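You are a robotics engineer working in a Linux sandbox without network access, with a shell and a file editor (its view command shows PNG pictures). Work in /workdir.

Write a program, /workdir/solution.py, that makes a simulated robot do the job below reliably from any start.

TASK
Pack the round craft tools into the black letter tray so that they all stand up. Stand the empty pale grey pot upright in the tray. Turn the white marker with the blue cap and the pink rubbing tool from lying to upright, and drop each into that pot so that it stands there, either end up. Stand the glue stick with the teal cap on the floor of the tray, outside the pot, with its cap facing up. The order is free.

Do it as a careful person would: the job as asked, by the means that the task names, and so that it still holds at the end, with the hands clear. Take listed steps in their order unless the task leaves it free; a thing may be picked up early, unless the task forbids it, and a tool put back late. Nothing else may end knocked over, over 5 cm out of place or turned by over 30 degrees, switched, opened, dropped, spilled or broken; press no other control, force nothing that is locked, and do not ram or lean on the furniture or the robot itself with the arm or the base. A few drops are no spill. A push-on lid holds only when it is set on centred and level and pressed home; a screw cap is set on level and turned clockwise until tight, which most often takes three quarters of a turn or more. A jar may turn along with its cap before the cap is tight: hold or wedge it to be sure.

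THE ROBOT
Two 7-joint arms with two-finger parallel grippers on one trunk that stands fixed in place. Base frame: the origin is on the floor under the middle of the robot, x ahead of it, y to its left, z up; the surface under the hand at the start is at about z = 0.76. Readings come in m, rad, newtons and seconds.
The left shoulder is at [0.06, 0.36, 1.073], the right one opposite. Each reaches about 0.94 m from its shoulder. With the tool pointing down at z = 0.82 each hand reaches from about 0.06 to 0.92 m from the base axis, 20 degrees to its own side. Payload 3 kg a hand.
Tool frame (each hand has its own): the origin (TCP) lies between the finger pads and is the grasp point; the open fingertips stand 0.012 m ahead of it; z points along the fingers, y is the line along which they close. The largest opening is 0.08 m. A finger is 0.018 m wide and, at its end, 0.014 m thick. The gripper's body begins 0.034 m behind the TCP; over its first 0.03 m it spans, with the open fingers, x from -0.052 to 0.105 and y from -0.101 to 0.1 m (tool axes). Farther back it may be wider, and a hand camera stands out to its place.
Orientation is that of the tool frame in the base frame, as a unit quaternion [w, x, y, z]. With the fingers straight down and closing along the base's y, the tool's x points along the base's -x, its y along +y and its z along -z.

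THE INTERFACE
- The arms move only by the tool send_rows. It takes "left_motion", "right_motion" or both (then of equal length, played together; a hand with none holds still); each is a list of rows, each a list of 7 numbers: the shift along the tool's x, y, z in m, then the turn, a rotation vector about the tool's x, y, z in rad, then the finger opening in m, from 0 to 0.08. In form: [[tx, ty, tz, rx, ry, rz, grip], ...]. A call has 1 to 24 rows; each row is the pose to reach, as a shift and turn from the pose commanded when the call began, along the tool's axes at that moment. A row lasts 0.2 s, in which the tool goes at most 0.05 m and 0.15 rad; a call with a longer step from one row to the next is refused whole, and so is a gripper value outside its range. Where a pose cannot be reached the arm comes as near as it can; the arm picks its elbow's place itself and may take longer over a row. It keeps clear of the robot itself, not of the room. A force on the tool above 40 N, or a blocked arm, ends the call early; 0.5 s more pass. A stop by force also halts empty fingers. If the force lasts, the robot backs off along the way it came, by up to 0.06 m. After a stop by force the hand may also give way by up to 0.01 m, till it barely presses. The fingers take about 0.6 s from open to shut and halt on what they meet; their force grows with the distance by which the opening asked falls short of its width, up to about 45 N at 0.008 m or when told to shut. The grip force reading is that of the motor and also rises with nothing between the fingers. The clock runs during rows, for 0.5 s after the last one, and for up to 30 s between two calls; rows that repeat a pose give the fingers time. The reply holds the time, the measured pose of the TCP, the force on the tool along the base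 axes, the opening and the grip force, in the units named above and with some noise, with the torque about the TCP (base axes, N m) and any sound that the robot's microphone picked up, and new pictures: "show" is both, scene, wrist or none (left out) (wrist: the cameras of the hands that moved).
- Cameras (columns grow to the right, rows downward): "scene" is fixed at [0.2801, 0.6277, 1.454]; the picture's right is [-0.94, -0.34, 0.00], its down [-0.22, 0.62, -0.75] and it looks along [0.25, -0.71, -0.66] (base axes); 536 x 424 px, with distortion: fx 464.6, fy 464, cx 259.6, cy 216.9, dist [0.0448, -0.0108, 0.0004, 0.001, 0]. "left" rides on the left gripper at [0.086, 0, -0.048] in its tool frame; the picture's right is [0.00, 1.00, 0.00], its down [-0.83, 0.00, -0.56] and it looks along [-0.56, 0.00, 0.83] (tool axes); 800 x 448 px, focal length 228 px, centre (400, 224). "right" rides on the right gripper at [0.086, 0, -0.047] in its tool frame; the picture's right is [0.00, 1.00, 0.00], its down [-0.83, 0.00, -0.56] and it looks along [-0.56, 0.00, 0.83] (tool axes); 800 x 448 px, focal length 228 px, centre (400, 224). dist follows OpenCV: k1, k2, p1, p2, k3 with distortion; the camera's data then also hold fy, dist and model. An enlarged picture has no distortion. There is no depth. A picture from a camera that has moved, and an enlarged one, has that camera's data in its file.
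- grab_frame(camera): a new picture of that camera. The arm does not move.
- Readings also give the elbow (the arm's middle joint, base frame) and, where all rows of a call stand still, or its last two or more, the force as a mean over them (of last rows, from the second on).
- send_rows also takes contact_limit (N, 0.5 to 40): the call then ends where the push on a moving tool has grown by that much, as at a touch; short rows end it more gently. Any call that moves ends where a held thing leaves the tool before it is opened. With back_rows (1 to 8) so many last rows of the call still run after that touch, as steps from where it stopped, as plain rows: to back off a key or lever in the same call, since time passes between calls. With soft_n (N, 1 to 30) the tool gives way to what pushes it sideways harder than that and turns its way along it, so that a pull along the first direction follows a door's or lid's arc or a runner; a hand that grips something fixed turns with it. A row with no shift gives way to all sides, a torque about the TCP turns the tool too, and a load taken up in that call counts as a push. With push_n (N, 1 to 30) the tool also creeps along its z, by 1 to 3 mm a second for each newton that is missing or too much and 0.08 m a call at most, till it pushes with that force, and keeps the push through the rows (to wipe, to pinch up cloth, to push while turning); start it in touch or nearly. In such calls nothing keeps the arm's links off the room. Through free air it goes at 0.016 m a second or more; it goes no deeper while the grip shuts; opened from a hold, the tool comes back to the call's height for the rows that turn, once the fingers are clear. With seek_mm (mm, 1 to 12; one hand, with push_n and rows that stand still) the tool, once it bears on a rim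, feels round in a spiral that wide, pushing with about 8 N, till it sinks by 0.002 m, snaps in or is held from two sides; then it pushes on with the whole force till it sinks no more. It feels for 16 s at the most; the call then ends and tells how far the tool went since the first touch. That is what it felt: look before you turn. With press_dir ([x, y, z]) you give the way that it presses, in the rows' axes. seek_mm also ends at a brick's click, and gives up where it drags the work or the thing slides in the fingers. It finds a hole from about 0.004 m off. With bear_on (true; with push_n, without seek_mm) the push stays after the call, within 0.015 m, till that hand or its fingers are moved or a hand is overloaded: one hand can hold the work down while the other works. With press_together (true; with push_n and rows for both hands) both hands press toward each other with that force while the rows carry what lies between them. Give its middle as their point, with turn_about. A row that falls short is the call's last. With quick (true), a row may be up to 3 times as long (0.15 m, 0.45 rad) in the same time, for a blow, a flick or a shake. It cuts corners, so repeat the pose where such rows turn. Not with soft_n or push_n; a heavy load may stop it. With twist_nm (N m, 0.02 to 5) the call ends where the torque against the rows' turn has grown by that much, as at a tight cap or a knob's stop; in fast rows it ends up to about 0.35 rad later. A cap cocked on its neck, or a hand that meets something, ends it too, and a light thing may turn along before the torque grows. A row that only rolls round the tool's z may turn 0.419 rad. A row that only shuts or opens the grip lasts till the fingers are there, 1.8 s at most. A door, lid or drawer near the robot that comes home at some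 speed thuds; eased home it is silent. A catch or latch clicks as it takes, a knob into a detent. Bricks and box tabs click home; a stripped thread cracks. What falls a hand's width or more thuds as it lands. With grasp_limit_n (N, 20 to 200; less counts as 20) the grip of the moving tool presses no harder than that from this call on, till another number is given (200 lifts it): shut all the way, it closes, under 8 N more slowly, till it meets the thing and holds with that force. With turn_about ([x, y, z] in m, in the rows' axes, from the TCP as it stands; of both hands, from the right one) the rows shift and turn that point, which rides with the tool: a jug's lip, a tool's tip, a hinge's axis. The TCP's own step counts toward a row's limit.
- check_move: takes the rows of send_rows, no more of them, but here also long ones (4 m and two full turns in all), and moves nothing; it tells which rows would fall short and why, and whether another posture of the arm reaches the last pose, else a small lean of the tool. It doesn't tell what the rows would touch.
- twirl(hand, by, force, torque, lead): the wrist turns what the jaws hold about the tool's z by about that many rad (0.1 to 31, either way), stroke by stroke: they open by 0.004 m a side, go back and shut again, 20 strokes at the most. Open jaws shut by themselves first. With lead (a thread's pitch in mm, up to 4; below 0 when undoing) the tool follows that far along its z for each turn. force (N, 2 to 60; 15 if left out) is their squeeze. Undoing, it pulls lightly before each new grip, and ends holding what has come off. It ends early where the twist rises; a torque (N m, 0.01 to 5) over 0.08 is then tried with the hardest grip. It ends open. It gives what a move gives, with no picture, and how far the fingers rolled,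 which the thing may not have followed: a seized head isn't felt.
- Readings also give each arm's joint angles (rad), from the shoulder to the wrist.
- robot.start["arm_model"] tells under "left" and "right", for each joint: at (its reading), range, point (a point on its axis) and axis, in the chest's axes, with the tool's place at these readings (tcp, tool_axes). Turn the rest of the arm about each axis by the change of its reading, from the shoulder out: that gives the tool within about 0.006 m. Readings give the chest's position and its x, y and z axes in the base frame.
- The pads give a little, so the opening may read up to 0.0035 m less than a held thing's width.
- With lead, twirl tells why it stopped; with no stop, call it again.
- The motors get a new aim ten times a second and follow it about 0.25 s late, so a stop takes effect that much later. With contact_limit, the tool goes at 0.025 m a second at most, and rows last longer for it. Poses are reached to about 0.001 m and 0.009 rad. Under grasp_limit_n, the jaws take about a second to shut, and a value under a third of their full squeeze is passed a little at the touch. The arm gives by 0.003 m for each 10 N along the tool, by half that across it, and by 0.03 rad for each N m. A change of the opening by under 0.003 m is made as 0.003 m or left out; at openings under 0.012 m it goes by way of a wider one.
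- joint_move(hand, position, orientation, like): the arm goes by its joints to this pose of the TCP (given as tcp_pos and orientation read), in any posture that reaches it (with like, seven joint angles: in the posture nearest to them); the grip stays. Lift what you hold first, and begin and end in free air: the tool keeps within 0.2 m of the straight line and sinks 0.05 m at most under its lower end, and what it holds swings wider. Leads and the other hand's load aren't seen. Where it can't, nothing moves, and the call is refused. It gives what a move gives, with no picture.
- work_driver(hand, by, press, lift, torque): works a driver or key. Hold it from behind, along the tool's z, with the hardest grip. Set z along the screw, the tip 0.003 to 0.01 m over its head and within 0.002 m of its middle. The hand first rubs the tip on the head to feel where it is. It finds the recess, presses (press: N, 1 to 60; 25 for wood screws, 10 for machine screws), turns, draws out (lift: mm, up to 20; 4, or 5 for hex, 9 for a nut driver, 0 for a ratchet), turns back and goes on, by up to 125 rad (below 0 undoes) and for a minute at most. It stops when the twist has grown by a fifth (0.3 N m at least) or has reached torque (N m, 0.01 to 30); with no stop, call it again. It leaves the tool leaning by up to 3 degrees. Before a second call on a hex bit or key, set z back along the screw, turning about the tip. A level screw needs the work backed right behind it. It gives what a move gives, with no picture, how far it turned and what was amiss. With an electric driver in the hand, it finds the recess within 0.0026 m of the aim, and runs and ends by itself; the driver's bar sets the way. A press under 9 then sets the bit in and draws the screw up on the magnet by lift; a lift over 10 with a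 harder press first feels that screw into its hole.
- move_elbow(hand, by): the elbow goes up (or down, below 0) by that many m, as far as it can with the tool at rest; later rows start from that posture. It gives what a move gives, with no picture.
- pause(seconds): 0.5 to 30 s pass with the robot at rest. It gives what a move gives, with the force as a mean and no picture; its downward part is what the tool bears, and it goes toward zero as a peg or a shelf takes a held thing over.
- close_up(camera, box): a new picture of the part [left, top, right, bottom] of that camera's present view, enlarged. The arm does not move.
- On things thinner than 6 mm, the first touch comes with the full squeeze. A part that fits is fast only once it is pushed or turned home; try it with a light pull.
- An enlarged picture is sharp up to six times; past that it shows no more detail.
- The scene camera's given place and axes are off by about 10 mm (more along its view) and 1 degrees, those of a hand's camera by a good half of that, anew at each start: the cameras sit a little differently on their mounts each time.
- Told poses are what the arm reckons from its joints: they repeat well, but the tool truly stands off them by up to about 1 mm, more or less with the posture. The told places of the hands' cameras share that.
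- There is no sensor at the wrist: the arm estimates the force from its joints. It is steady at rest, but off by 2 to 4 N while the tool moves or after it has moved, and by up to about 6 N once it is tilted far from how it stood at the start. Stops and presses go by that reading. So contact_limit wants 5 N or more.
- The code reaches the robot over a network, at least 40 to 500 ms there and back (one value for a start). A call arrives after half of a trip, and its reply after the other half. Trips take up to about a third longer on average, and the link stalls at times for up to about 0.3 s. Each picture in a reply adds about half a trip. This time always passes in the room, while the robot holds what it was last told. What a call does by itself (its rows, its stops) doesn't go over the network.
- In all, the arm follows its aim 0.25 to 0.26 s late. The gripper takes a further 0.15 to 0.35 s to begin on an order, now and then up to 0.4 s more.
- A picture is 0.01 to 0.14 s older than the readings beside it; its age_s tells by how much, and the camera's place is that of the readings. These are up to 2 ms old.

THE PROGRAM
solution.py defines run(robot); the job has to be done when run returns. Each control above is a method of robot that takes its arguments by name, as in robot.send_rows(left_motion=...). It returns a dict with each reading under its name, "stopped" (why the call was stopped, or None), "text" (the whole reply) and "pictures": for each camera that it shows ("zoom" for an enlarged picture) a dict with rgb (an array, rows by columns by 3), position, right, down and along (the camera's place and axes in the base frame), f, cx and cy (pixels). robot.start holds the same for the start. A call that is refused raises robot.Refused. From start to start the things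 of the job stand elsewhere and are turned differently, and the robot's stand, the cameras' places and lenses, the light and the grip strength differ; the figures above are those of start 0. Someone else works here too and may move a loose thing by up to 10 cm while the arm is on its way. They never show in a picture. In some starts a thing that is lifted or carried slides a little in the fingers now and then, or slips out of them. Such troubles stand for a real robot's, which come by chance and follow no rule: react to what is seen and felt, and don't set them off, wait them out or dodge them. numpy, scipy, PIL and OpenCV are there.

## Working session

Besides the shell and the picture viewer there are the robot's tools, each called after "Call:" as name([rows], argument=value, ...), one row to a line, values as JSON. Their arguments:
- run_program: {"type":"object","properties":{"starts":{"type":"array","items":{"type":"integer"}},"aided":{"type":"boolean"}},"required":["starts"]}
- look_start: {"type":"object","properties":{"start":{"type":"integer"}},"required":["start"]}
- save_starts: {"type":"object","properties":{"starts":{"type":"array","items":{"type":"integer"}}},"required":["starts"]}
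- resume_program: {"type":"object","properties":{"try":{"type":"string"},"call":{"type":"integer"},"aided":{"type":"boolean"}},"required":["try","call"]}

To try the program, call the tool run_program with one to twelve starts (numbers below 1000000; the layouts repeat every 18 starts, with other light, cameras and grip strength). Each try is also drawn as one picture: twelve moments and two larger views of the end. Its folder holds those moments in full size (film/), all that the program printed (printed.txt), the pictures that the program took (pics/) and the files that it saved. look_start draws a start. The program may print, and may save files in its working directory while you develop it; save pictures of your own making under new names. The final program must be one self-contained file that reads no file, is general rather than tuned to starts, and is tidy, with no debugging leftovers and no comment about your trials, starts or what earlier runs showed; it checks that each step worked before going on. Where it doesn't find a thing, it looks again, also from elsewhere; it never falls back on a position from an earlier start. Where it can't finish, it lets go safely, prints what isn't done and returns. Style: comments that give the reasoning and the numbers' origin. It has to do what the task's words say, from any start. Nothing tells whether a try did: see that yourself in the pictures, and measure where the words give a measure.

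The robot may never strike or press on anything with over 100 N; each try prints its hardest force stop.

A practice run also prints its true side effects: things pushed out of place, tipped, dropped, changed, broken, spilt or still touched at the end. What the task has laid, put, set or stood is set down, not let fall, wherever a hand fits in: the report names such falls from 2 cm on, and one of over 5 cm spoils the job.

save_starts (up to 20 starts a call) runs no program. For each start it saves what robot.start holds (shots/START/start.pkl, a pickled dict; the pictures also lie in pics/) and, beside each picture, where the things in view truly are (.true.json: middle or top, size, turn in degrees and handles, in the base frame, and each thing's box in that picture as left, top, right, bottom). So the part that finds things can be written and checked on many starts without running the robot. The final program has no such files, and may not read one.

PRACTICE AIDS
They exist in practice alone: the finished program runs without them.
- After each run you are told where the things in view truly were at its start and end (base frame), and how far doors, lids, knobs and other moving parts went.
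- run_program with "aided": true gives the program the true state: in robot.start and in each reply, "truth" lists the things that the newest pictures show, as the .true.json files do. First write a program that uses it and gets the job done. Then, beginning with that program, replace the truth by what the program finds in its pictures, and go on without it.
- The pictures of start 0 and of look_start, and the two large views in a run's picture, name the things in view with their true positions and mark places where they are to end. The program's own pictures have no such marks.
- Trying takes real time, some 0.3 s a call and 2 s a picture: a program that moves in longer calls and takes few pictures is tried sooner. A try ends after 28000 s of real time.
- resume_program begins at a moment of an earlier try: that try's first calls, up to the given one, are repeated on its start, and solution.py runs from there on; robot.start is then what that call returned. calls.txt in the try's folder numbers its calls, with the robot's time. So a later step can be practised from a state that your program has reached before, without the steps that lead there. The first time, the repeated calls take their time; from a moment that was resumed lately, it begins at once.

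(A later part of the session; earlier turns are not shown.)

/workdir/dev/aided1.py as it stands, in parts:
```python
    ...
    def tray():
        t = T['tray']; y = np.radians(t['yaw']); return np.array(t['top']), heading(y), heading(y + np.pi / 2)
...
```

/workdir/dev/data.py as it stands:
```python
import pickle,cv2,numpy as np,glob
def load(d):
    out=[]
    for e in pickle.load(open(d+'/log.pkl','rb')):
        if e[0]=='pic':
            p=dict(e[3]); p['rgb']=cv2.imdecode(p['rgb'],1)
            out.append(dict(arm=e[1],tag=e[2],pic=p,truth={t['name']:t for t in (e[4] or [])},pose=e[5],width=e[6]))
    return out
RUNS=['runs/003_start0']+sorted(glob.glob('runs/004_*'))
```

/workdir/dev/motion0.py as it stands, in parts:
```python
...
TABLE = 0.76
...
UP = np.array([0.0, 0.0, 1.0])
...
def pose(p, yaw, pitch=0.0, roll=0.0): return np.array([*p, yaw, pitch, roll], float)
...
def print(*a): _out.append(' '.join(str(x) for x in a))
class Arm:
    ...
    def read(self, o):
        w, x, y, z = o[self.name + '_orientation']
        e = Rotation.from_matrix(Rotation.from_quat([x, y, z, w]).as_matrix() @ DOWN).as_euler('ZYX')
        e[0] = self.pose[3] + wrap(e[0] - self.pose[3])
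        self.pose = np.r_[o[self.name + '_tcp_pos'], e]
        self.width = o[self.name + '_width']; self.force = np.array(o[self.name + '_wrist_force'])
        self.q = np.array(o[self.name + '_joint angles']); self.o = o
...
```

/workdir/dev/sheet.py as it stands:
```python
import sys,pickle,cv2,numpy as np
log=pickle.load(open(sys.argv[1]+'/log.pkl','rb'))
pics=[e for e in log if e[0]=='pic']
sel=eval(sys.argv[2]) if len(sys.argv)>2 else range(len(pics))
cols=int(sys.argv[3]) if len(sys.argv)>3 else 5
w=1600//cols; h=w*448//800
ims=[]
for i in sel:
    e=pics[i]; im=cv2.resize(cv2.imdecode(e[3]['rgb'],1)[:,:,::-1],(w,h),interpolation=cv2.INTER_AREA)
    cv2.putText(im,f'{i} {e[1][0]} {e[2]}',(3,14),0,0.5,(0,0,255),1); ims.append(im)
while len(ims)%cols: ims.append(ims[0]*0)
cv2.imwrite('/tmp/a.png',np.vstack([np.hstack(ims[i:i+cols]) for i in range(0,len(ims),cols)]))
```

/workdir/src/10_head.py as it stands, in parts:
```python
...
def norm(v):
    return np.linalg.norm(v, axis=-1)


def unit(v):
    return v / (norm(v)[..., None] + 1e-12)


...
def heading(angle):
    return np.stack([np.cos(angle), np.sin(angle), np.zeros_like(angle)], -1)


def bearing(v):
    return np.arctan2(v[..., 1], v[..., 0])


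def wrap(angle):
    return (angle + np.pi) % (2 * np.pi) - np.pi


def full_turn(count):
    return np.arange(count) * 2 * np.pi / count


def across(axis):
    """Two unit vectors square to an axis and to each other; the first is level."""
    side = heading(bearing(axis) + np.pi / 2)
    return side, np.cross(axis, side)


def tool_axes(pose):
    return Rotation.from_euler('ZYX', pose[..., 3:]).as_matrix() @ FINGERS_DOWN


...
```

```bash
cd /workdir && python dev/sheet.py runs/005_start9 "range(0,10)" 3 && cp /tmp/a.png /tmp/b.png && python dev/sheet.py runs/004_start2 "range(6,42)" 6; ls runs/004_start2 runs/004_start2/film; python - <<'E'
import sys; sys.path.insert(0,'dev')
from data import *
D=load('runs/005_start9')
print(len(D)); 
for k,v in D[0]['truth'].items(): print(v)
print({k:v for k,v in D[0]['pic'].items() if k!='rgb'})
E
```

```text
runs/004_start2:
calls.txt
film
film.png
log.pkl
out.txt
pics
printed.txt
solution.py

runs/004_start2/film:
00_0s.png
01_12s.png
02_33s.png
03_45s.png
04_61s.png
05_72s.png
06_92s.png
07_105s.png
08_129s.png
09_148s.png
10_177s.png
11_190s.png
42
{'name': 'brush pot', 'centre': [0.399, -0.061, 0.807], 'size': [0.08, 0.08, 0.095], 'yaw': 40.0, 'tilt': 0, 'foot_top_z': [0.76, 0.855]}
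{'name': 'tray', 'top': [0.449, -0.316, 0.764], 'size': [0.205, 0.285], 'yaw': 90.0}
{'name': 'marker pen', 'centre': [0.449, 0.042, 0.769], 'size': [0.135, 0.02, 0.018], 'yaw': 161.0, 'tilt': 0, 'foot_top_z': [0.76, 0.778]}
{'name': 'burnisher', 'centre': [0.769, 0.028, 0.772], 'size': [0.12, 0.021, 0.01], 'yaw': -140.0, 'tilt': 3, 'foot_top_z': [0.764, 0.78]}
{'name': 'glue stick', 'centre': [0.368, 0.128, 0.808], 'size': [0.025, 0.024, 0.097], 'yaw': 58.0, 'tilt': 0, 'foot_top_z': [0.76, 0.857]}
{'name': 'letter tray', 'centre': [0.449, -0.316, 0.792], 'size': [0.22, 0.3, 0.065], 'yaw': 90.0, 'tilt': 0, 'foot_top_z': [0.76, 0.825]}
{'name': 'glue gun switch', 'centre': [0.685, -0.49, 0.792], 'handles': [[0.685, -0.49, 0.794]], 'moves': 'slides', 'axis': [0.0, 1.0, 0.0], 'now': 0.0, 'shut_open': [0.0, 0.008]}
{'name': 'small leaf transfer', 'centre': [0.782, -0.244, 0.76], 'corners': [[0.817, -0.237, 0.76], [0.818, -0.236, 0.76], [0.746, -0.238, 0.76], [0.746, -0.241, 0.76]], 'top_z': 0.76, 'own_corners': [[0.746, -0.238, 0.76], [0.769, -0.255, 0.76], [0.796, -0.254, 0.76], [0.818, -0.236, 0.76]], 'lies_open': 1.0}
{'name': 'glue gun trigger', 'centre': [0.72, -0.458, 0.775], 'handles': [[0.723, -0.455, 0.775]], 'moves': 'slides', 'axis': [0.0, -1.0, 0.0], 'now': -0.0, 'shut_open': [0.0, 0.012]}
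{'name': 'hot glue gun', 'centre': [0.72, -0.455, 0.775], 'size': [0.131, 0.103, 0.027], 'yaw': -90.0, 'tilt': 1, 'foot_top_z': [0.761, 0.789]}
{'name': 'old wood plaque', 'centre': [0.7, 0.615, 0.766], 'size': [0.15, 0.1, 0.012], 'yaw': -94.0, 'tilt': 0, 'foot_top_z': [0.76, 0.772]}
{'position': array([ 0.4208, -0.2514,  1.1592]), 'right': array([-0.0027,  1.    , -0.0036]), 'down': array([0.9569, 0.0037, 0.2903]), 'along': array([ 0.2903, -0.0027, -0.9569]), 'f': 227.5, 'cx': 400.0, 'cy': 224.0, 'age_s': 0.048}
```

View /tmp/b.png

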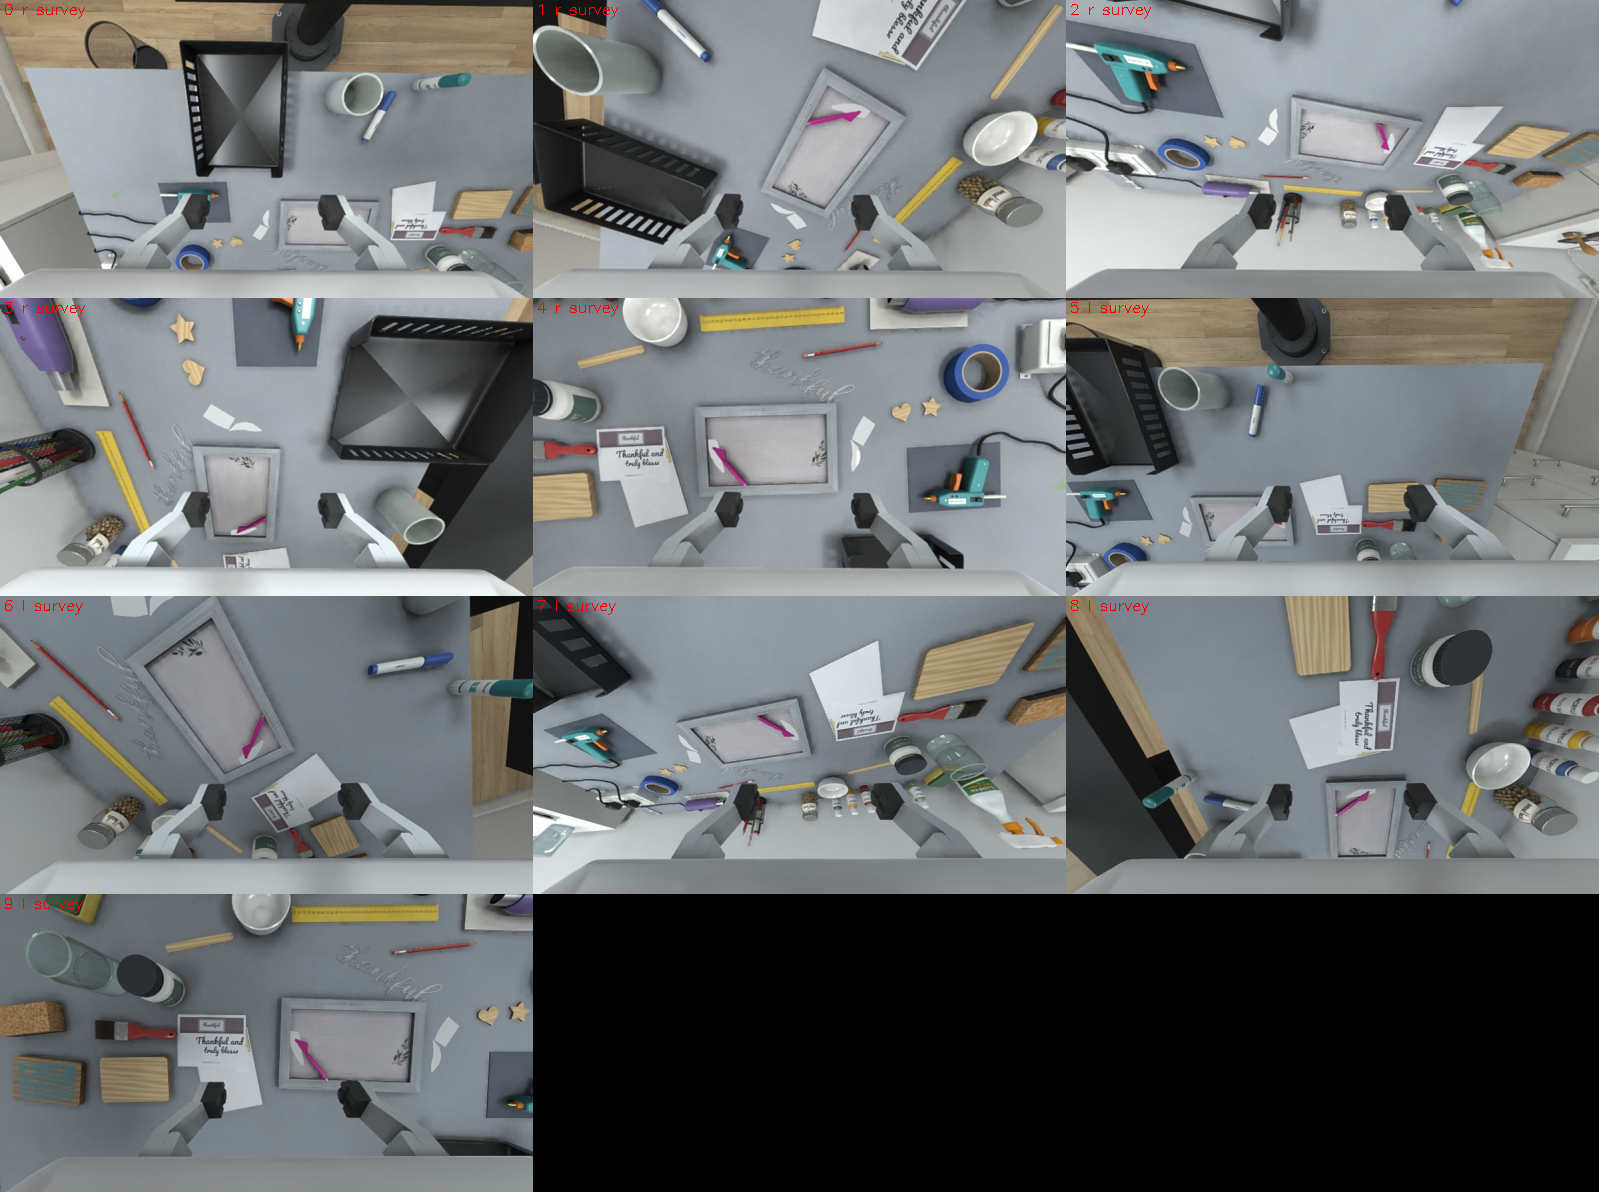

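View /tmp/a.png

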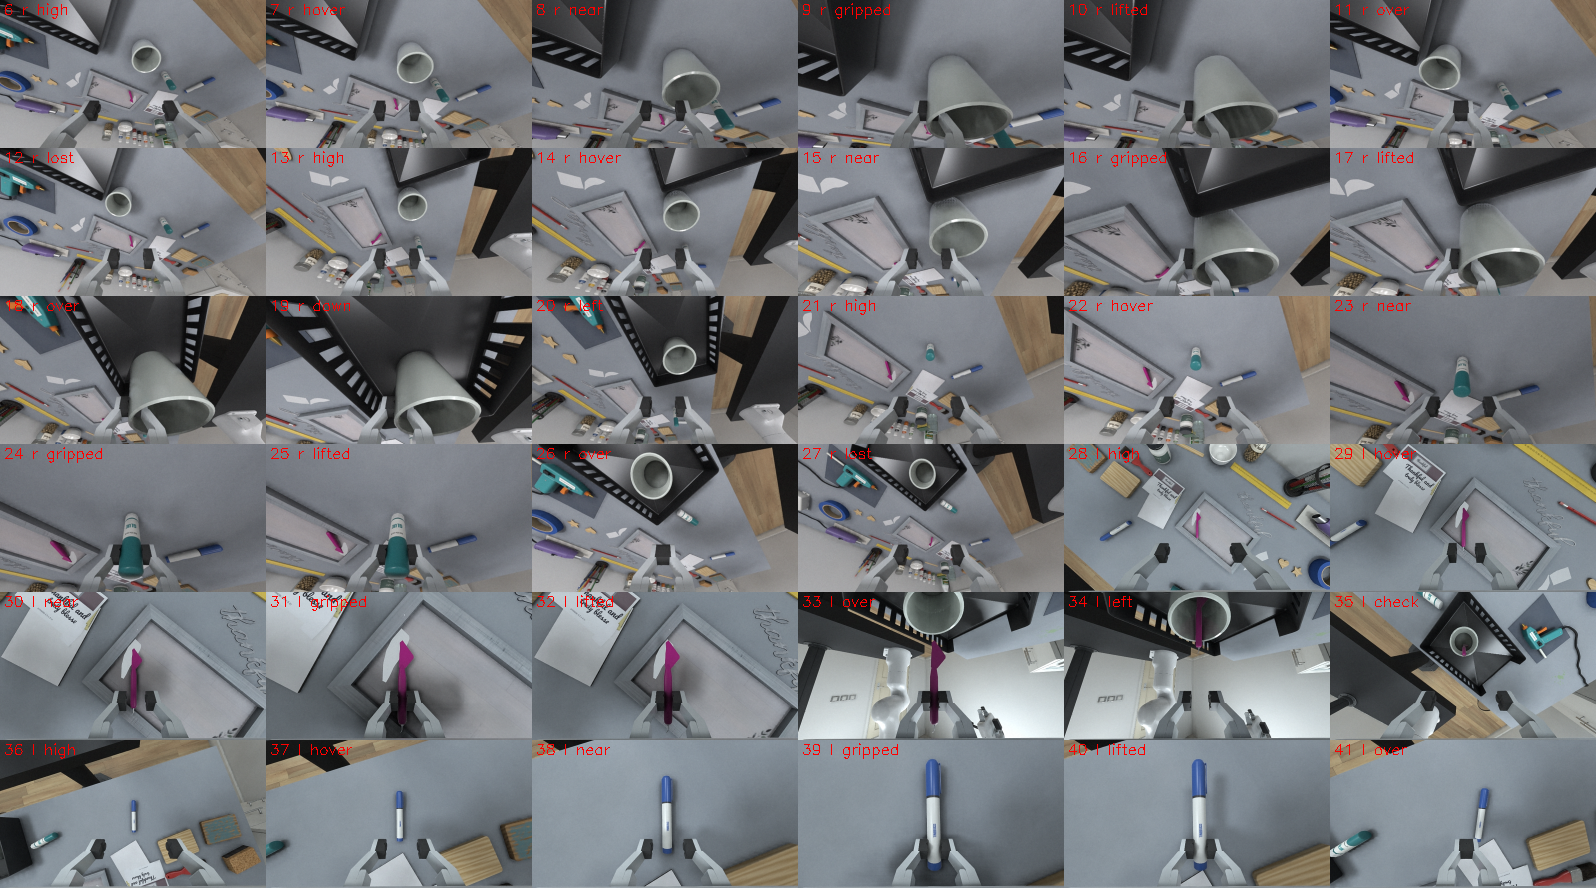

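```bash
cd /workdir && cat > src/20_shapes.py <<'E'


# ------------------------------------------------------------------------------------ shapes

def hand_boxes(opening):
    """The hand as boxes [low corner, high corner] in the tool frame: six for the fingers, then
    the body, its wider back, the cable box, the camera and its bracket. The sizes are from the
    robot's description, with the details measured in pictures of the hand."""
    half = opening / 2
    finger = np.array([[(-0.009, half, -0.008), (0.009, half + 0.014, 0.012)],
                       [(-0.010, half + 0.007, -0.020), (0.010, half + 0.022, -0.008)],
                       [(-0.011, half + 0.011, -0.036), (0.011, half + 0.027, -0.020)]])
    rest = [[(-0.022, -0.102, -0.060), (0.022, 0.102, -0.034)],
            [(-0.031, -0.104, -0.110), (0.031, 0.104, -0.060)],
            [(-0.052, -0.022, -0.085), (-0.022, 0.022, -0.044)],
            [(0.075, -0.014, -0.085), (0.112, 0.014, -0.047)],
            [(0.022, -0.014, -0.110), (0.090, 0.014, -0.070)]]
    return np.sort(np.vstack([finger, finger * [1, -1, 1], rest]), axis=1)


def box_points(box, step):
    """A grid of points that fills a box; a step beyond its size gives just the corners."""
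    lines = [np.linspace(a, b, int(np.ceil((b - a) / step)) + 1) for a, b in zip(*box)]
    return np.stack(np.meshgrid(*lines), -1).reshape(-1, 3)


@dataclass(frozen=True)
class Kind:
    """A thing's build. Bands are (colour, from, to), measured along its axis from the foot."""
    name: str
    length: float
    radius: float
    bands: tuple


# All sizes were measured in calibrated pictures and by the opening of the fingers.
POT = Kind('pot', 0.095, 0.040, (('grey', 0.0, 0.095),))
RUBBER = Kind('rubbing tool', 0.120, 0.005, (('pink', 0.002, 0.110),))
MARKER = Kind('marker', 0.135, 0.009, (('blue', 0.088, 0.135), ('blue', 0.0, 0.009)))
GLUE = Kind('glue stick', 0.097, 0.012, (('teal', 0.061, 0.097),))
TRAY = Kind('tray', 0.296, 0.108, ())  # its radius is half its width; its axis points to the open end
POT_WALL = 0.004
PADDLE = (0.025, 0.011)  # a point in the rubbing tool's paddle: from the foot, and off the axis
TRAY_HEIGHT, TRAY_FLOOR, TRAY_LIP, TRAY_GAP = 0.065, 0.004, 0.012, 0.078  # gap: half the opening


@dataclass
class Thing:
    """Where a thing is: its middle, and its axis from the foot to the cap, tip or mouth."""
    kind: Kind
    middle: np.ndarray
    axis: np.ndarray
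    score: float = 0.0

    def at(self, along):
        return self.middle + np.multiply.outer(along - self.kind.length / 2, self.axis)

    @property
    def tilt(self):
        return np.arccos(np.clip(self.axis[2], -1, 1))

    @property
    def ends(self):
        return self.at(np.array([0.0, self.kind.length]))

    def into(self, pose):
        """The same thing, told in the frame of a tool at that pose."""
        axes = tool_axes(pose)
        return Thing(self.kind, (self.middle - pose[:3]) @ axes, self.axis @ axes, self.score)

    def out_of(self, pose):
        axes = tool_axes(pose)
        return Thing(self.kind, pose[:3] + axes @ self.middle, axes @ self.axis, self.score)

    def distance_to(self, other):
        return norm(self.ends - other.ends).max()

    def surface(self, step=0.007):
        """Points on its surface, closer together than a finger is thick."""
        side, up = across(self.axis)
        length, radius = self.kind.length, self.kind.radius
        if self.kind is TRAY:
            x, y, z = length / 2, radius, TRAY_HEIGHT
            plates = [[(-x, y, 0), (x, y, z)], [(-x, -y, 0), (x, -y, z)], [(-x, -y, 0), (-x, y, z)],
                      [(x, TRAY_GAP, 0), (x, y, z)], [(x, -y, 0), (x, -TRAY_GAP, z)],
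                      [(x, -y, 0), (x, y, TRAY_LIP)]]
            return self.middle + np.vstack([box_points(p, step) for p in plates]) @ [self.axis, side, up]
        ring = heading(full_turn(int(2 * np.pi * radius / step) + 4))[:, :2] @ [side, up] * radius
        return (self.at(np.linspace(0, length, int(length / step) + 2))[:, None] + ring).reshape(-1, 3)


def depth_in_tray(tray, points):
    """How far points are inside the tray's walls, seen from above; below zero is outside."""
    offset = points - tray.middle
    return np.minimum(TRAY.length / 2 - np.abs(offset @ tray.axis),
                      TRAY.radius - np.abs(offset @ across(tray.axis)[0]))
E
cat > src/30_view.py <<'E'


# ---------------------------------------------------------------------------------- pictures

def ramp(value, zero, one):
    return np.clip((value - zero) / (one - zero), 0, 1)


def sample(image, pixels):
    """An image's values at pixels (rows, columns, 2); zero outside it."""
    return cv2.remap(image, pixels.astype(np.float32), None, cv2.INTER_LINEAR)


def table_grid(xs, ys, step, height=TABLE):
    x, y = np.meshgrid(np.arange(*xs, step), np.arange(*ys, step), indexing='ij')
    return np.stack([x, y, np.full_like(x, height)], -1)


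class Camera:
    """What is learnt about a hand camera: how it sits on its mount, and the table's colour in it."""

    def __init__(self):
        self.mount = np.zeros(6)  # shift and turn, in the camera's own axes
        self.table_colour = np.full(3, 128.0)


class View:
    """One picture of a hand camera, with its geometry and its colour classes."""

    def __init__(self, picture, camera, pose, width):
        self.rgb, self.camera, self.pose, self.width = picture['rgb'], camera, pose, width
        self.told_place = np.array(picture['position'])
        self.told_axes = np.column_stack([picture['right'], picture['down'], picture['along']])
        self.focal = picture['f']
        self.centre = np.array([picture['cx'], picture['cy']]) - 0.5  # as an index of the array

    @property
    def place(self):
        return self.told_place + self.told_axes @ self.camera.mount[:3]

    @property
    def axes(self):
        return self.told_axes @ cv2.Rodrigues(self.camera.mount[3:])[0]

    def project(self, points):
        local = (points - self.place) @ self.axes
        return self.centre + self.focal * local[..., :2] / np.maximum(local[..., 2:], 1e-3)

    def ground(self, pixels, height):
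        """Where the rays through pixels reach a height."""
        slopes = (pixels - self.centre) / self.focal
        rays = np.concatenate([slopes, np.ones_like(slopes[..., :1])], -1) @ self.axes.T
        return self.place + rays * ((height - self.place[2]) / np.minimum(rays[..., 2], -1e-3))[..., None]

    @cached_property
    def free(self):
        """One where the hand itself is not in the way. The margin of 3 mm covers the few
        millimetres by which the fingers differ from their boxes."""
        mask = np.ones(self.rgb.shape[:2], np.float32)
        for box in hand_boxes(self.width)[:7] + np.array([[-0.003], [0.003]]):
            corners = self.pose[:3] + box_points(box, 1.0) @ tool_axes(self.pose).T
            cv2.fillConvexPoly(mask, cv2.convexHull(self.project(corners).astype(np.int32)), 0)
        return mask

    @cached_property
    def tones(self):
        """Lightness, greenness and blueness as logarithms of the ratio to the table's colour, in
        which a camera's gain and colour cast cancel. The 0.12 quiets the grain in dark parts."""
        smooth = cv2.GaussianBlur(self.rgb.astype(np.float32), (0, 0), 0.7)
        red, green, blue = np.log(smooth / self.camera.table_colour + 0.12).transpose(2, 0, 1) - np.log(1.12)
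        return np.dstack([(red + green + blue) / 3, green - (red + blue) / 2, blue - red]).astype(np.float32)
E
cat > /tmp/t1.py <<'E'
import sys; sys.path.insert(0,'dev')
from data import *
for f in sorted(glob.glob('src/[123]*.py')): exec(open(f).read())
np.set_printoptions(suppress=True,linewidth=200,precision=3)
CAL=pickle.load(open('dev/CAL.pkl','rb'))
G=table_grid((.42,.66),(-.1,.5),.01)
for d in sorted(glob.glob('runs/005*')):
    D=load(d)
    for arm in ['right','left']:
        c=Camera(); c.mount=CAL[d,arm][:6].copy()
        V=[View(e['pic'],c,e['pose'],e['width']) for e in D if e['arm']==arm]
        c.table_colour=np.median(np.vstack([sample(v.rgb.astype(np.float32),v.project(G))[sample(v.free,v.project(G))>0.99] for v in V[:5]]),0)
        T=[]
        for v in V:
            ok=sample(v.free,v.project(G))>0.99
            if ok.sum()>500: T.append(np.median(sample(v.tones,v.project(G))[ok],0))
        T=np.array(T); print(d[-7:],arm[0],c.table_colour,len(T),T.min(0),T.max(0))
E
python /tmp/t1.py
```

```text
start10 r [110.961 116.492 125.   ] 23 [-0.072 -0.001 -0.005] [ 0.186 -0.     0.005]
start10 l [113.493 120.438 129.416] 9 [-0.105 -0.    -0.011] [ 0.037  0.003 -0.   ]
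start11 r [108.488 118.416 127.723] 24 [-0.128 -0.004 -0.   ] [ 0.137 -0.     0.007]
start11 l [127.5   133.501 139.876] 7 [-0.054 -0.    -0.004] [ 0.043  0.001 -0.002]
start12 r [129.281 140.656 150.203] 24 [-0.066 -0.006 -0.003] [ 0.251 -0.003  0.005]
start12 l [129.682 142.855 155.838] 8 [-0.107 -0.001 -0.   ] [0.092 0.    0.006]
start13 r [100.07  104.523 112.   ] 27 [-0.087 -0.002 -0.005] [ 0.158 -0.     0.004]
start13 l [116.486 118.881 124.781] 10 [-0.092 -0.003 -0.003] [0.035 0.001 0.005]
start15 r [107.332 112.523 116.094] 18 [-0.038 -0.003 -0.006] [ 0.131 -0.001  0.005]
start15 l [114.574 118.292 124.   ] 11 [-0.158  0.001 -0.011] [ 0.015  0.003 -0.001]
_start7 r [112.562 115.719 118.672] 17 [-0.046 -0.003 -0.005] [0.181 0.    0.   ]
_start7 l [121.252 145.569 161.099] 9 [-0.184 -0.     0.   ] [0.022 0.001 0.007]
_start8 r [121.58  128.561 138.155] 17 [-0.077 -0.005 -0.002] [ 0.2   -0.     0.005]
_start8 l [148.658 153.535 162.768] 13 [-0.184 -0.001 -0.001] [0.033 0.001 0.007]
_start9 r [133.75  140.969 146.781] 18 [-0.094 -0.001 -0.002] [ 0.119 -0.     0.002]
_start9 l [127.    136.281 144.   ] 10 [-0.164  0.    -0.004] [0.102 0.001 0.002]
```

```bash
cd /workdir && cat >> src/30_view.py <<'E'

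    @cached_property
    def colours(self):
        """How surely each pixel has each colour. The ramps lie about halfway between the table's
        tones (zero) and those measured on the things, as (greenness, blueness): pot (0.04, -0.07),
        marker cap (-0.08, 0.65), glue cap (0.3, 0.55), rubbing tool (-0.8, -0.33)."""
        light, green, blue = self.tones.transpose(2, 0, 1)
        return {
            'grey': (ramp(green, 0.014, 0.028) * ramp(green, 0.11, 0.08) * ramp(blue, 0.0, -0.03)
                     * ramp(blue, -0.18, -0.13) * ramp(light, -1.3, -1.0)),
            'blue': ramp(blue, 0.2, 0.4) * ramp(green, 0.1, 0.03) * ramp(green, -0.3, -0.2),
            'teal': ramp(green, 0.08, 0.18) * ramp(blue, 0.12, 0.3),
            'pink': ramp(green, -0.2, -0.5) * ramp(blue, -0.7, -0.55) * ramp(blue, 0.1, 0.0),
            'black': ramp(light, -0.5, -0.9)}
E
cat > dev/off.py <<'E'
import sys,time; sys.path.insert(0,'dev')
from data import *
for f in sorted(glob.glob('src/[1-4]*.py')): exec(compile(open(f).read(),f,'exec'))
np.set_printoptions(suppress=True,linewidth=200,precision=3)
def views_of(d):
    CAL=pickle.load(open('dev/CAL.pkl','rb'))
    G=table_grid((.42,.66),(-.1,.5),.01)
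    D=load(d)
    for arm in ['right','left']:
        c=Camera(); c.mount=CAL[d,arm][:6].copy()
        E=[e for e in D if e['arm']==arm]
        for e in E: e['view']=View(e['pic'],c,e['pose'],e['width'])
        V=[e['view'] for e in E]
        c.table_colour=np.median(np.vstack([sample(v.rgb.astype(np.float32),v.project(G))[sample(v.free,v.project(G))>0.99] for v in V[:5]]),0)
    return D
def tile(ims,cols,path='/tmp/a.png',w=None):
    w=w or 1600//cols
    ims=[cv2.resize(i,(w,w*i.shape[0]//i.shape[1]),interpolation=cv2.INTER_AREA) for i in ims]
    while len(ims)%cols: ims.append(ims[0]*0)
    cv2.imwrite(path,np.vstack([np.hstack(ims[i:i+cols]) for i in range(0,len(ims),cols)])[:,:,::-1])
def classes(v):
    im=np.repeat(v.rgb.mean(2,keepdims=True),3,2)*0.5
    for k,c in dict(black=(90,40,0),grey=(255,255,0),blue=(0,0,255),teal=(0,255,255),pink=(255,0,255)).items():
        a=v.colours[k][...,None]; im=im*(1-a)+a*np.array(c)
    return (im*(0.5+0.5*v.free[...,None])).astype(np.uint8)
NAMES={'pot':'brush pot','rubbing tool':'burnisher','marker':'marker pen','glue stick':'glue stick','tray':'letter tray'}
E
cat > /tmp/t2.py <<'E'
exec(open('dev/off.py').read())
ims=[]
for d,tags in [('runs/005_start7',[0,1]),('runs/005_start10',[0,5]),('runs/005_start13',[0,3]),('runs/005_start12',[0,5])]:
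    D=views_of(d)
    sel=[D[tags[0]],[e for e in D if e['tag']=='near'][0],[e for e in D if e['tag']=='around'][-1]]
    for e in sel: ims.append(classes(e['view']))
    ims.append(sel[-1]['view'].rgb)
tile(ims,4,w=480)
E
python /tmp/t2.py
```

```text
(no output)
```

View /tmp/a.png

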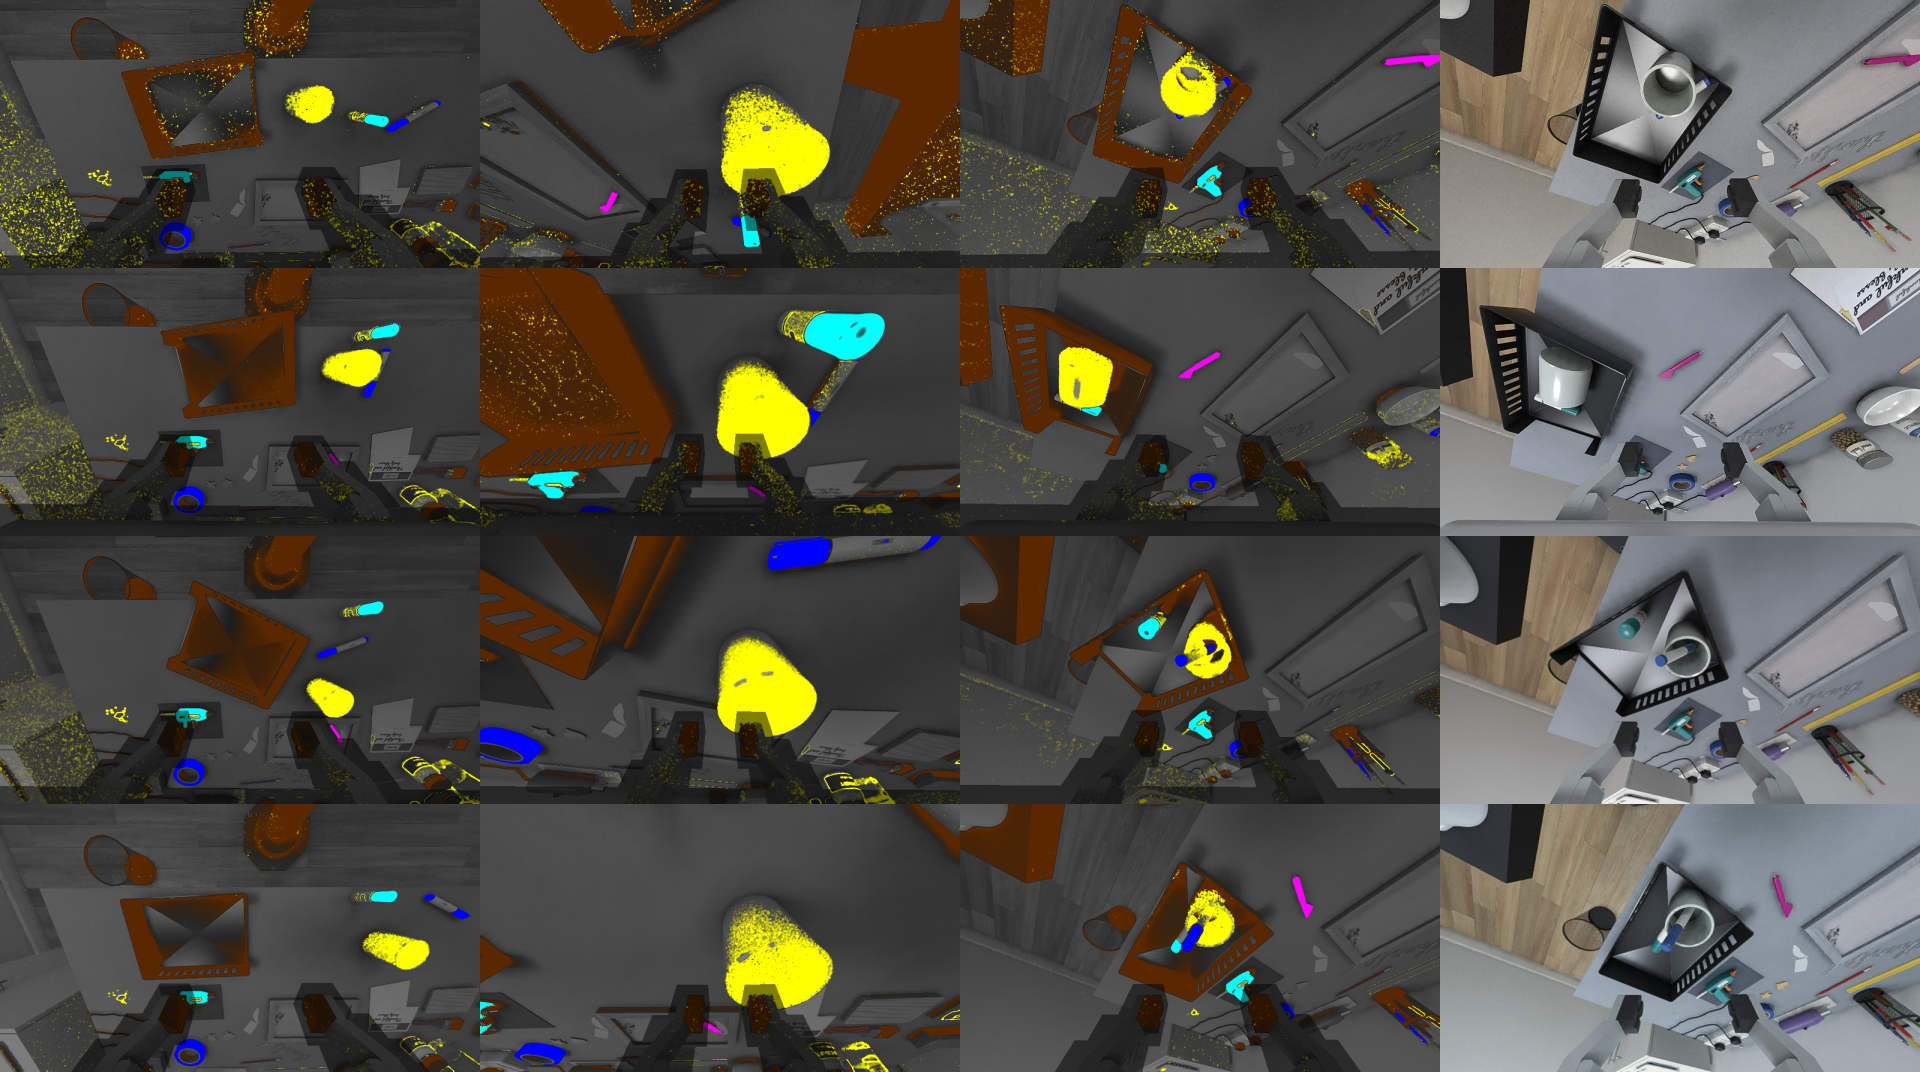

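```bash
cd /workdir && cat > src/40_fit.py <<'E'


# ---------------------------------------------------------------------------- finding things
# A guess at a thing's pose is scored by probes on both sides of the outline that it would have
# in each picture. Every test gives (agreement, weight) for each probe, and works on many guesses
# at once. A probe that is hidden or outside the picture has no weight.

def in_sight(view, points, blockers):
    """Whether points can be seen past the pot's and the tray's walls."""
    seen = np.ones(points.shape[:-1], bool)
    ray = view.place - points
    for thing in blockers:
        if thing.kind is TRAY:
            share = np.clip((TABLE + TRAY_HEIGHT - points[..., 2]) / np.maximum(ray[..., 2], 1e-3), 0, 1)
            at_top = points + share[..., None] * ray
            seen &= (depth_in_tray(thing, points) > 0) == (depth_in_tray(thing, at_top) > 0)
        else:
            frame = np.column_stack([*across(thing.axis), thing.axis])
            start, way = (points - thing.middle) @ frame, ray @ frame
            a, b = dot(way * LEVEL, way) + 1e-9, dot(way * LEVEL, start)
            square = b * b - a * (dot(start * LEVEL, start) - POT.radius ** 2)
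            for sign in (-1, 1):
                share = (sign * np.sqrt(np.abs(square)) - b) / a
                seen &= (square < 0) | (share < 0) | (np.abs(start[..., 2] + share * way[..., 2]) > POT.length / 2)
    return seen


def silhouette(view, foot, axis, start, end, radius):
    """Points round the outline that a piece of a cylinder shows to the camera."""
    level = dot(view.place - foot, axis)[:, None]
    radial = view.place - foot - level * axis
    graze = np.arccos(np.minimum(1, radius / norm(radial)))[:, None]
    # An end whose face is seen shows its far arc in the outline, any other its near arc.
    arcs = [graze + np.linspace(0, 2, 9) * (np.pi * face - graze) for face in (level > end, level < start)]
    flank = np.linspace(start, end, 7)[1:-1]
    angle = np.hstack([arcs[0], -graze + 0 * flank, arcs[1][:, ::-1], graze + 0 * flank])[..., None]
    along = np.where(graze > 0, np.r_[[end] * 9, flank[::-1], [start] * 9, flank], np.clip(level, start, end))
    toward, axis = unit(radial)[:, None], axis[:, None]
    return foot[:, None] + along[..., None] * axis + radius * (
        np.cos(angle) * toward + np.sin(angle) * np.cross(axis, toward))


def edge_probes(view, line, blockers):
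    """The middles, outward normals and weights of the pieces of an outline, in the picture."""
    pixels = view.project(line)
    middles, steps = (pixels[:, 1:] + pixels[:, :-1]) / 2, np.diff(pixels, axis=1)
    weight = norm(steps) / norm(steps).sum(1, keepdims=True) * sample(view.free, middles)
    weight *= in_sight(view, (line[:, 1:] + line[:, :-1]) / 2, blockers)
    return middles, unit(steps)[..., ::-1] * [-1, 1], weight


def band_test(view, foot, axis, radius, band, blockers):
    """The band's colour lies inside its outline and not outside. Near probes make the fit
    sharp, far ones lead a poor guess to it."""
    colour, start, end = band
    line = silhouette(view, foot, axis, start, end, radius)
    middles, normals, weight = edge_probes(view, line, blockers)
    thick = (view.focal * min(radius, 0.015) / norm(line.mean(1) - view.place))[:, None, None]
    image = view.colours[colour]
    steps = [sample(image, middles - reach * normals) - sample(image, middles + reach * normals)
             for reach in (1.2, 1 + 0.25 * thick, 1 + 0.7 * thick)]
    return np.mean(steps, 0), weight


def barrel_test(view, foot, axis, kind, blockers):
    """The white barrel below a cap has an edge in lightness, and is pale and colourless inside."""
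    line = silhouette(view, foot, axis, 0.0, kind.bands[0][1], kind.radius)
    middles, normals, weight = edge_probes(view, line, blockers)
    thick = (view.focal * kind.radius / norm(line.mean(1) - view.place))[:, None, None]
    step = np.abs(sample(view.tones, middles - 1.2 * normals) - sample(view.tones, middles + 1.2 * normals))
    white = view.colours['white']
    filled = sample(white, middles - 0.6 * thick * normals) - 0.5 * sample(white, middles + 0.6 * thick * normals)
    return (np.tanh(step.sum(-1) / 0.25) + filled) / 2, weight


def paddle_test(view, foot, axis, blockers):
    """The rubbing tool's paddle stands out to one side, which tells its ends apart."""
    spine = foot + PADDLE[0] * axis
    sides = spine[:, None] + unit(np.cross(axis, view.place - spine))[:, None] * [[PADDLE[1]], [-PADDLE[1]]]
    pixels = view.project(sides)
    weight = sample(view.free, pixels) * in_sight(view, sides, blockers)
    return sample(view.colours['pink'], pixels).max(1, keepdims=True), weight.min(1, keepdims=True)


def rim_test(view, foot, axis, blockers):
    """The pot's rim is lighter than the inside next to it, and has an outer edge. Seen from
    behind, the closed end has no such ring."""
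    ring = np.einsum('pk,knd->npd', heading(np.linspace(0, 2 * np.pi, 37))[:, :2], np.array(across(axis)))
    level = dot(view.place - foot, axis)[:, None]
    face = (foot + (level > 0) * POT.length * axis)[:, None]
    inner, rim, outer = (view.project(face + ring * (POT.radius - share * POT_WALL)) for share in (1, 0.5, 0))
    outward = unit(outer - inner)
    within, on, beyond = (sample(view.tones, p)[..., 0] for p in (inner - 1.5 * outward, rim, outer + 1.5 * outward))
    ridge = np.tanh((on - within) / 0.3)
    agreement = 0.65 * np.where(level > 0, ridge, 0.6 - np.abs(ridge)) + 0.35 * np.tanh(np.abs(on - beyond) / 0.3)
    weight = sample(view.free, rim) * in_sight(view, face + ring * POT.radius, blockers) / ring.shape[1]
    return agreement, weight * ramp(np.abs(dot(unit(view.place - face), axis[:, None])), 0.1, 0.3)


def wall_test(view, middle, axis):
    """The tray's walls are black and the table outside them is not; its floor is too glossy to
    tell. A wall that faces the camera ends at the table, any other at its top."""
    side = across(axis)[0]
    tests = []
    for out, along, reach, span, height in [(side, axis, TRAY.radius, 0.14, TRAY_HEIGHT),
                                            (-side, axis, TRAY.radius, 0.14, TRAY_HEIGHT),
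                                            (-axis, side, TRAY.length / 2, 0.1, TRAY_HEIGHT),
                                            (axis, side, TRAY.length / 2, 0.06, TRAY_LIP)]:
        line = (middle + reach * out)[:, None] + np.linspace(-span, span, 12)[:, None] * along[:, None]
        out = out[:, None]
        edge = height * (dot(view.place - line, out) < 0)[..., None]
        for step in (0.003, 0.008, 0.03):
            inside = view.project(line + UP * np.abs(edge - min(step, height / 2)))
            outside = view.project(line + UP * edge + out * (step + 0.001))
            tests.append((sample(view.colours['black'], inside) - sample(view.colours['black'], outside),
                          sample(view.free, inside) * sample(view.free, outside) / 144))
    return [np.hstack(part) for part in zip(*tests)]


def score(kind, middle, axis, views, blockers):
    """The mean agreement of the probes. Half a picture's weight is added with no agreement,
    so that a guess gains nothing by being out of sight."""
    foot = middle - axis * kind.length / 2
    total, weights = 0.0, 0.5
    for view in views:
        bands = [band_test(view, foot, axis, kind.radius, band, blockers) for band in kind.bands]
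        if kind is TRAY:
            tests, shares = [wall_test(view, middle, axis)], [1.0]
        elif kind is POT:
            tests, shares = bands + [rim_test(view, foot, axis, blockers)], [0.55, 0.45]
        elif kind is RUBBER:
            tests, shares = bands + [paddle_test(view, foot, axis, blockers)], [0.92, 0.08]
        else:
            tests = bands + [barrel_test(view, foot, axis, kind, blockers)]
            shares = [0.6, 0.4] if kind is GLUE else [0.45, 0.25, 0.3]
        # Beyond 0.5 m a rod is but a few pixels thick, and the picture counts for less.
        near = ramp(norm(middle - view.place), 0.75, 0.45)
        for (agreement, weight), share in zip(tests, shares):
            total = total + share * near * (agreement * weight).sum(1)
            weights = weights + share * near * weight.sum(1)
    return total / weights


def refine(kind, middle, axis, rate, shifts=np.eye(3), turns=np.eye(3), pivot=None, spread=0.012):
    """Improve guesses by random steps of shrinking size, along `shifts` and about `turns`; `rate`
    scores them. Each guess climbs by itself and the worse ones drop out by and by, so that an
    early favourite can't smother the right one. Turns are about the place `pivot` on the axis,
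    by default the middle of the first colour band, which is what the pictures fix best."""
    if pivot is None:
        pivot = np.mean(kind.bands[0][1:]) if kind.bands else kind.length / 2
    lever = pivot - kind.length / 2
    value = rate(middle, axis)
    for count, size in zip(np.geomspace(40, 1, 16).round().astype(int), np.geomspace(spread, 0.0007, 16)):
        best = np.argsort(-value)[:count]
        middle, axis, value = middle[best], axis[best], value[best]
        parent = np.repeat(np.arange(len(best)), max(10, 160 // len(best)))
        step = size * RANDOM.uniform(0.1, 1, (2, len(parent), 1))
        shift = step[0] * RANDOM.normal(size=(len(parent), len(shifts))) @ shifts
        turn = step[1] * RANDOM.normal(size=(len(parent), len(turns))) @ turns * 3 / kind.length
        new_axis = unit(axis[parent] + np.cross(turn, axis[parent]))
        new_middle = middle[parent] + shift + lever * (axis[parent] - new_axis)
        new_value = rate(new_middle, new_axis).reshape(len(best), -1)
        child = new_value.argmax(1) + np.arange(len(best)) * new_value.shape[1]
        better = new_value.max(1) > value
        middle[better], axis[better] = new_middle[child[better]], new_axis[child[better]]
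        value = np.maximum(value, new_value.max(1))
    return Thing(kind, middle[0], axis[0], value[0])


def underside(kind, middle, axis):
    """The height of a thing's lowest point over the table."""
    return (middle[..., 2] - TABLE - np.abs(axis[..., 2]) * kind.length / 2 - norm(axis * LEVEL) * kind.radius)


def in_work_area(points):
    """The part of the table that the arms reach, short of the bottles along the wall."""
    return (points[..., 0] > 0.2) & (points[..., 0] < 0.98) & (np.abs(points[..., 1]) < 0.8)


def colour_spots(kind, view, height):
    """Points at a height behind the patches of a thing's main colour that are of a likely size."""
    colour, start, end = kind.bands[0]
    mask = cv2.morphologyEx((view.colours[colour] > 0.5).astype(np.uint8), cv2.MORPH_OPEN, np.ones((3, 3)))
    _, _, stats, centres = cv2.connectedComponentsWithStats(mask)
    points = view.ground(centres[1:], height)
    pixel = (points - view.place) @ view.axes[:, 2] / view.focal
    size = stats[1:, cv2.CC_STAT_AREA] * pixel ** 2 / (2 * kind.radius * (end - start))
    return points[(size > 0.08) & (size < 3.0) & in_work_area(points)]


def search(kind, views, blockers=()):
    """Find a thing, standing, lying or leaning, in pictures from several sides."""
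    if kind is TRAY:
        middle = RANDOM.uniform([0.25, -0.7, TABLE], [0.75, 0.7, TABLE], (4000, 3))
        return refine(TRAY, middle, heading(full_turn(4000)), lambda m, a: score(TRAY, m, a, views, ()),
                      np.eye(3)[:2], UP[None], spread=0.04)
    spots = np.vstack([colour_spots(kind, view, TABLE + height) for view in views
                       for height in np.arange(0.01, 0.14, 0.012)])
    if not len(spots):
        return None
    # A spot at the right height has the colour in the other pictures too.
    pixels = [view.project(spots[None]) for view in views]
    seen = np.array([sample(v.free, p)[0] * in_sight(v, spots, blockers) for v, p in zip(views, pixels)])
    votes = np.array([sample(v.colours[kind.bands[0][0]], p)[0] for v, p in zip(views, pixels)])
    chance = ((seen * votes).sum(0) / (seen.sum(0) + 0.5)) ** 3 + 1e-3
    spots = spots[RANDOM.choice(len(spots), 1800, p=chance / chance.sum())]
    axis = unit(RANDOM.normal(size=spots.shape) * RANDOM.choice([LEVEL, LEVEL, UP, UP + 0.2, np.ones(3)], len(spots)))
    lever = RANDOM.choice([np.mean(band[1:]) for band in kind.bands], (len(spots), 1)) - kind.length / 2

    def rate(middle, axis):  # nothing sinks into the table, and little lies higher than the sign's frame
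        low = underside(kind, middle, axis)
        return score(kind, middle, axis, views, blockers) - ramp(low, -0.001, -0.04) - 0.2 * ramp(low, 0.015, 0.1)

    return refine(kind, spots - lever * axis, axis, rate)
E
python - <<'E'
import re
p='/workdir/src/30_view.py'; s=open(p).read()
s=s.replace("""            'grey': (ramp(green, 0.014, 0.028) * ramp(green, 0.11, 0.08) * ramp(blue, 0.0, -0.03)
                     * ramp(blue, -0.18, -0.13) * ramp(light, -1.3, -1.0)),
""","""            'grey': (ramp(green, 0.012, 0.026) * ramp(green, 0.11, 0.08) * ramp(blue, 0.01, -0.02)
                     * ramp(blue, -0.18, -0.13) * ramp(light, -1.3, -1.0)),
            'white': ramp(light, -0.3, 0.1) * ramp(blue, -0.01, -0.04) * ramp(np.hypot(green, blue), 0.2, 0.14),
""")
open(p,'w').write(s)
E
cat >> dev/off.py <<'E'
def err(t,tr):
    c=np.array(tr['centre'])
    if t.kind is TRAY:
        return np.r_[(t.middle-c)[:2]*1000,np.degrees(wrap(bearing(t.axis)-np.radians(tr['yaw']-90)))].round(0)
    if t.kind in (POT,GLUE): return np.r_[(t.middle-c)*1000,np.degrees(t.tilt)-tr['tilt']].round(0)
    return np.r_[(t.middle-c)*1000,np.degrees(wrap(bearing(t.axis)-np.radians(tr['yaw'])))*np.sin(t.tilt)].round(0)
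def draw(v,things):
    im=v.rgb.copy()
    for t in things:
        if t is None: continue
        if t.kind is TRAY:
            P=t.surface(0.01); P=P[(P[:,2]>TABLE+.06)|(P[:,2]<TABLE+.001)]
            for u in v.project(P):
                if np.abs(u).max()<2000: cv2.circle(im,tuple(u.round().astype(int)),1,(0,255,0),-1)
            continue
        for s0,s1 in [(0,t.kind.length)]+[b[1:] for b in t.kind.bands]+[(t.kind.length-1e-4,t.kind.length)]:
            u=v.project(silhouette(v,t.at(0.0)[None],t.axis[None],s0,s1,t.kind.radius))[0]
            if np.abs(u).max()<3000: cv2.polylines(im,[(u*16).round().astype(np.int32)],True,(255,0,0),1,cv2.LINE_AA,4)
    return im
E
cat > /tmp/t3.py <<'E'
exec(open('dev/off.py').read())
for d in sorted(glob.glob('runs/005*')):
    D=views_of(d); V=[e['view'] for e in D[:10]]; T={}
    for e in D[:10]: T.update(e['truth'])
    s=d[-7:]; B=[]
    for k in (TRAY,POT,RUBBER,MARKER,GLUE):
        t0=time.time(); t=search(k,V,B)
        if k in(TRAY,POT): B.append(t)
        s+=f' |{k.name[:3]} {t.score:.2f} {err(t,T[NAMES[k.name]]).astype(int)} {time.time()-t0:.1f}s'
    print(s)
E
python /tmp/t3.py
```

```text
start10 |tra 0.50 [ 0  4 -1] 1.9s |pot 0.44 [  2  -2   2 176] 1.0s |rub 0.72 [-4  3  0 -2] 0.8s |mar 0.64 [ 0  1 -1  0] 1.9s |glu 0.58 [-1 -1  0  1] 1.3s
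start11 |tra 0.50 [5 5 1] 1.8s |pot 0.61 [0 0 0 1] 1.0s |rub 0.66 [-1  6 -2 -2] 0.8s |mar 0.60 [ 2  1 -1  0] 2.1s |glu 0.57 [1 1 0 1] 1.5s
start12 |tra 0.63 [ 3 -4  1] 1.9s |pot 0.57 [ 0 -1  1  0] 1.1s |rub 0.73 [-2  4  1 -2] 0.8s |mar 0.61 [-1  0  1 -1] 1.9s |glu 0.62 [1 0 0 0] 1.3s
start13 |tra 0.52 [1 0 0] 1.6s |pot 0.47 [ -1   0   4 175] 1.0s |rub 0.77 [-1  4  0 -2] 0.8s |mar 0.68 [1 0 0 0] 1.9s |glu 0.64 [ 0 -1  0  1] 1.3s
start15 |tra 0.53 [ 1 -1  0] 1.7s |pot 0.45 [  1   1   3 176] 1.0s |rub 0.72 [  0   5  -2 177] 0.8s |mar 0.65 [0 1 0 0] 1.8s |glu 0.64 [1 0 0 0] 1.3s
_start7 |tra 0.62 [ 1 -3  0] 1.7s |pot 0.43 [  1   1   2 176] 1.0s |rub 0.73 [-3  4 -1 -2] 0.8s |mar 0.69 [1 1 0 0] 2.0s |glu 0.63 [0 0 0 0] 1.3s
_start8 |tra 0.57 [-1 -1  0] 1.6s |pot 0.59 [0 0 0 0] 1.0s |rub 0.74 [-1  5 -1 -1] 0.7s |mar 0.60 [ 1 -1 -1 -1] 1.9s |glu 0.64 [1 0 0 0] 1.2s
_start9 |tra 0.58 [-4 -1  0] 1.7s |pot 0.45 [  0  -2   3 177] 1.0s |rub 0.76 [-1  4 -1 -2] 0.8s |mar 0.67 [ 0 -2  0 -1] 1.9s |glu 0.62 [-1 -1  0  1] 1.3s
```

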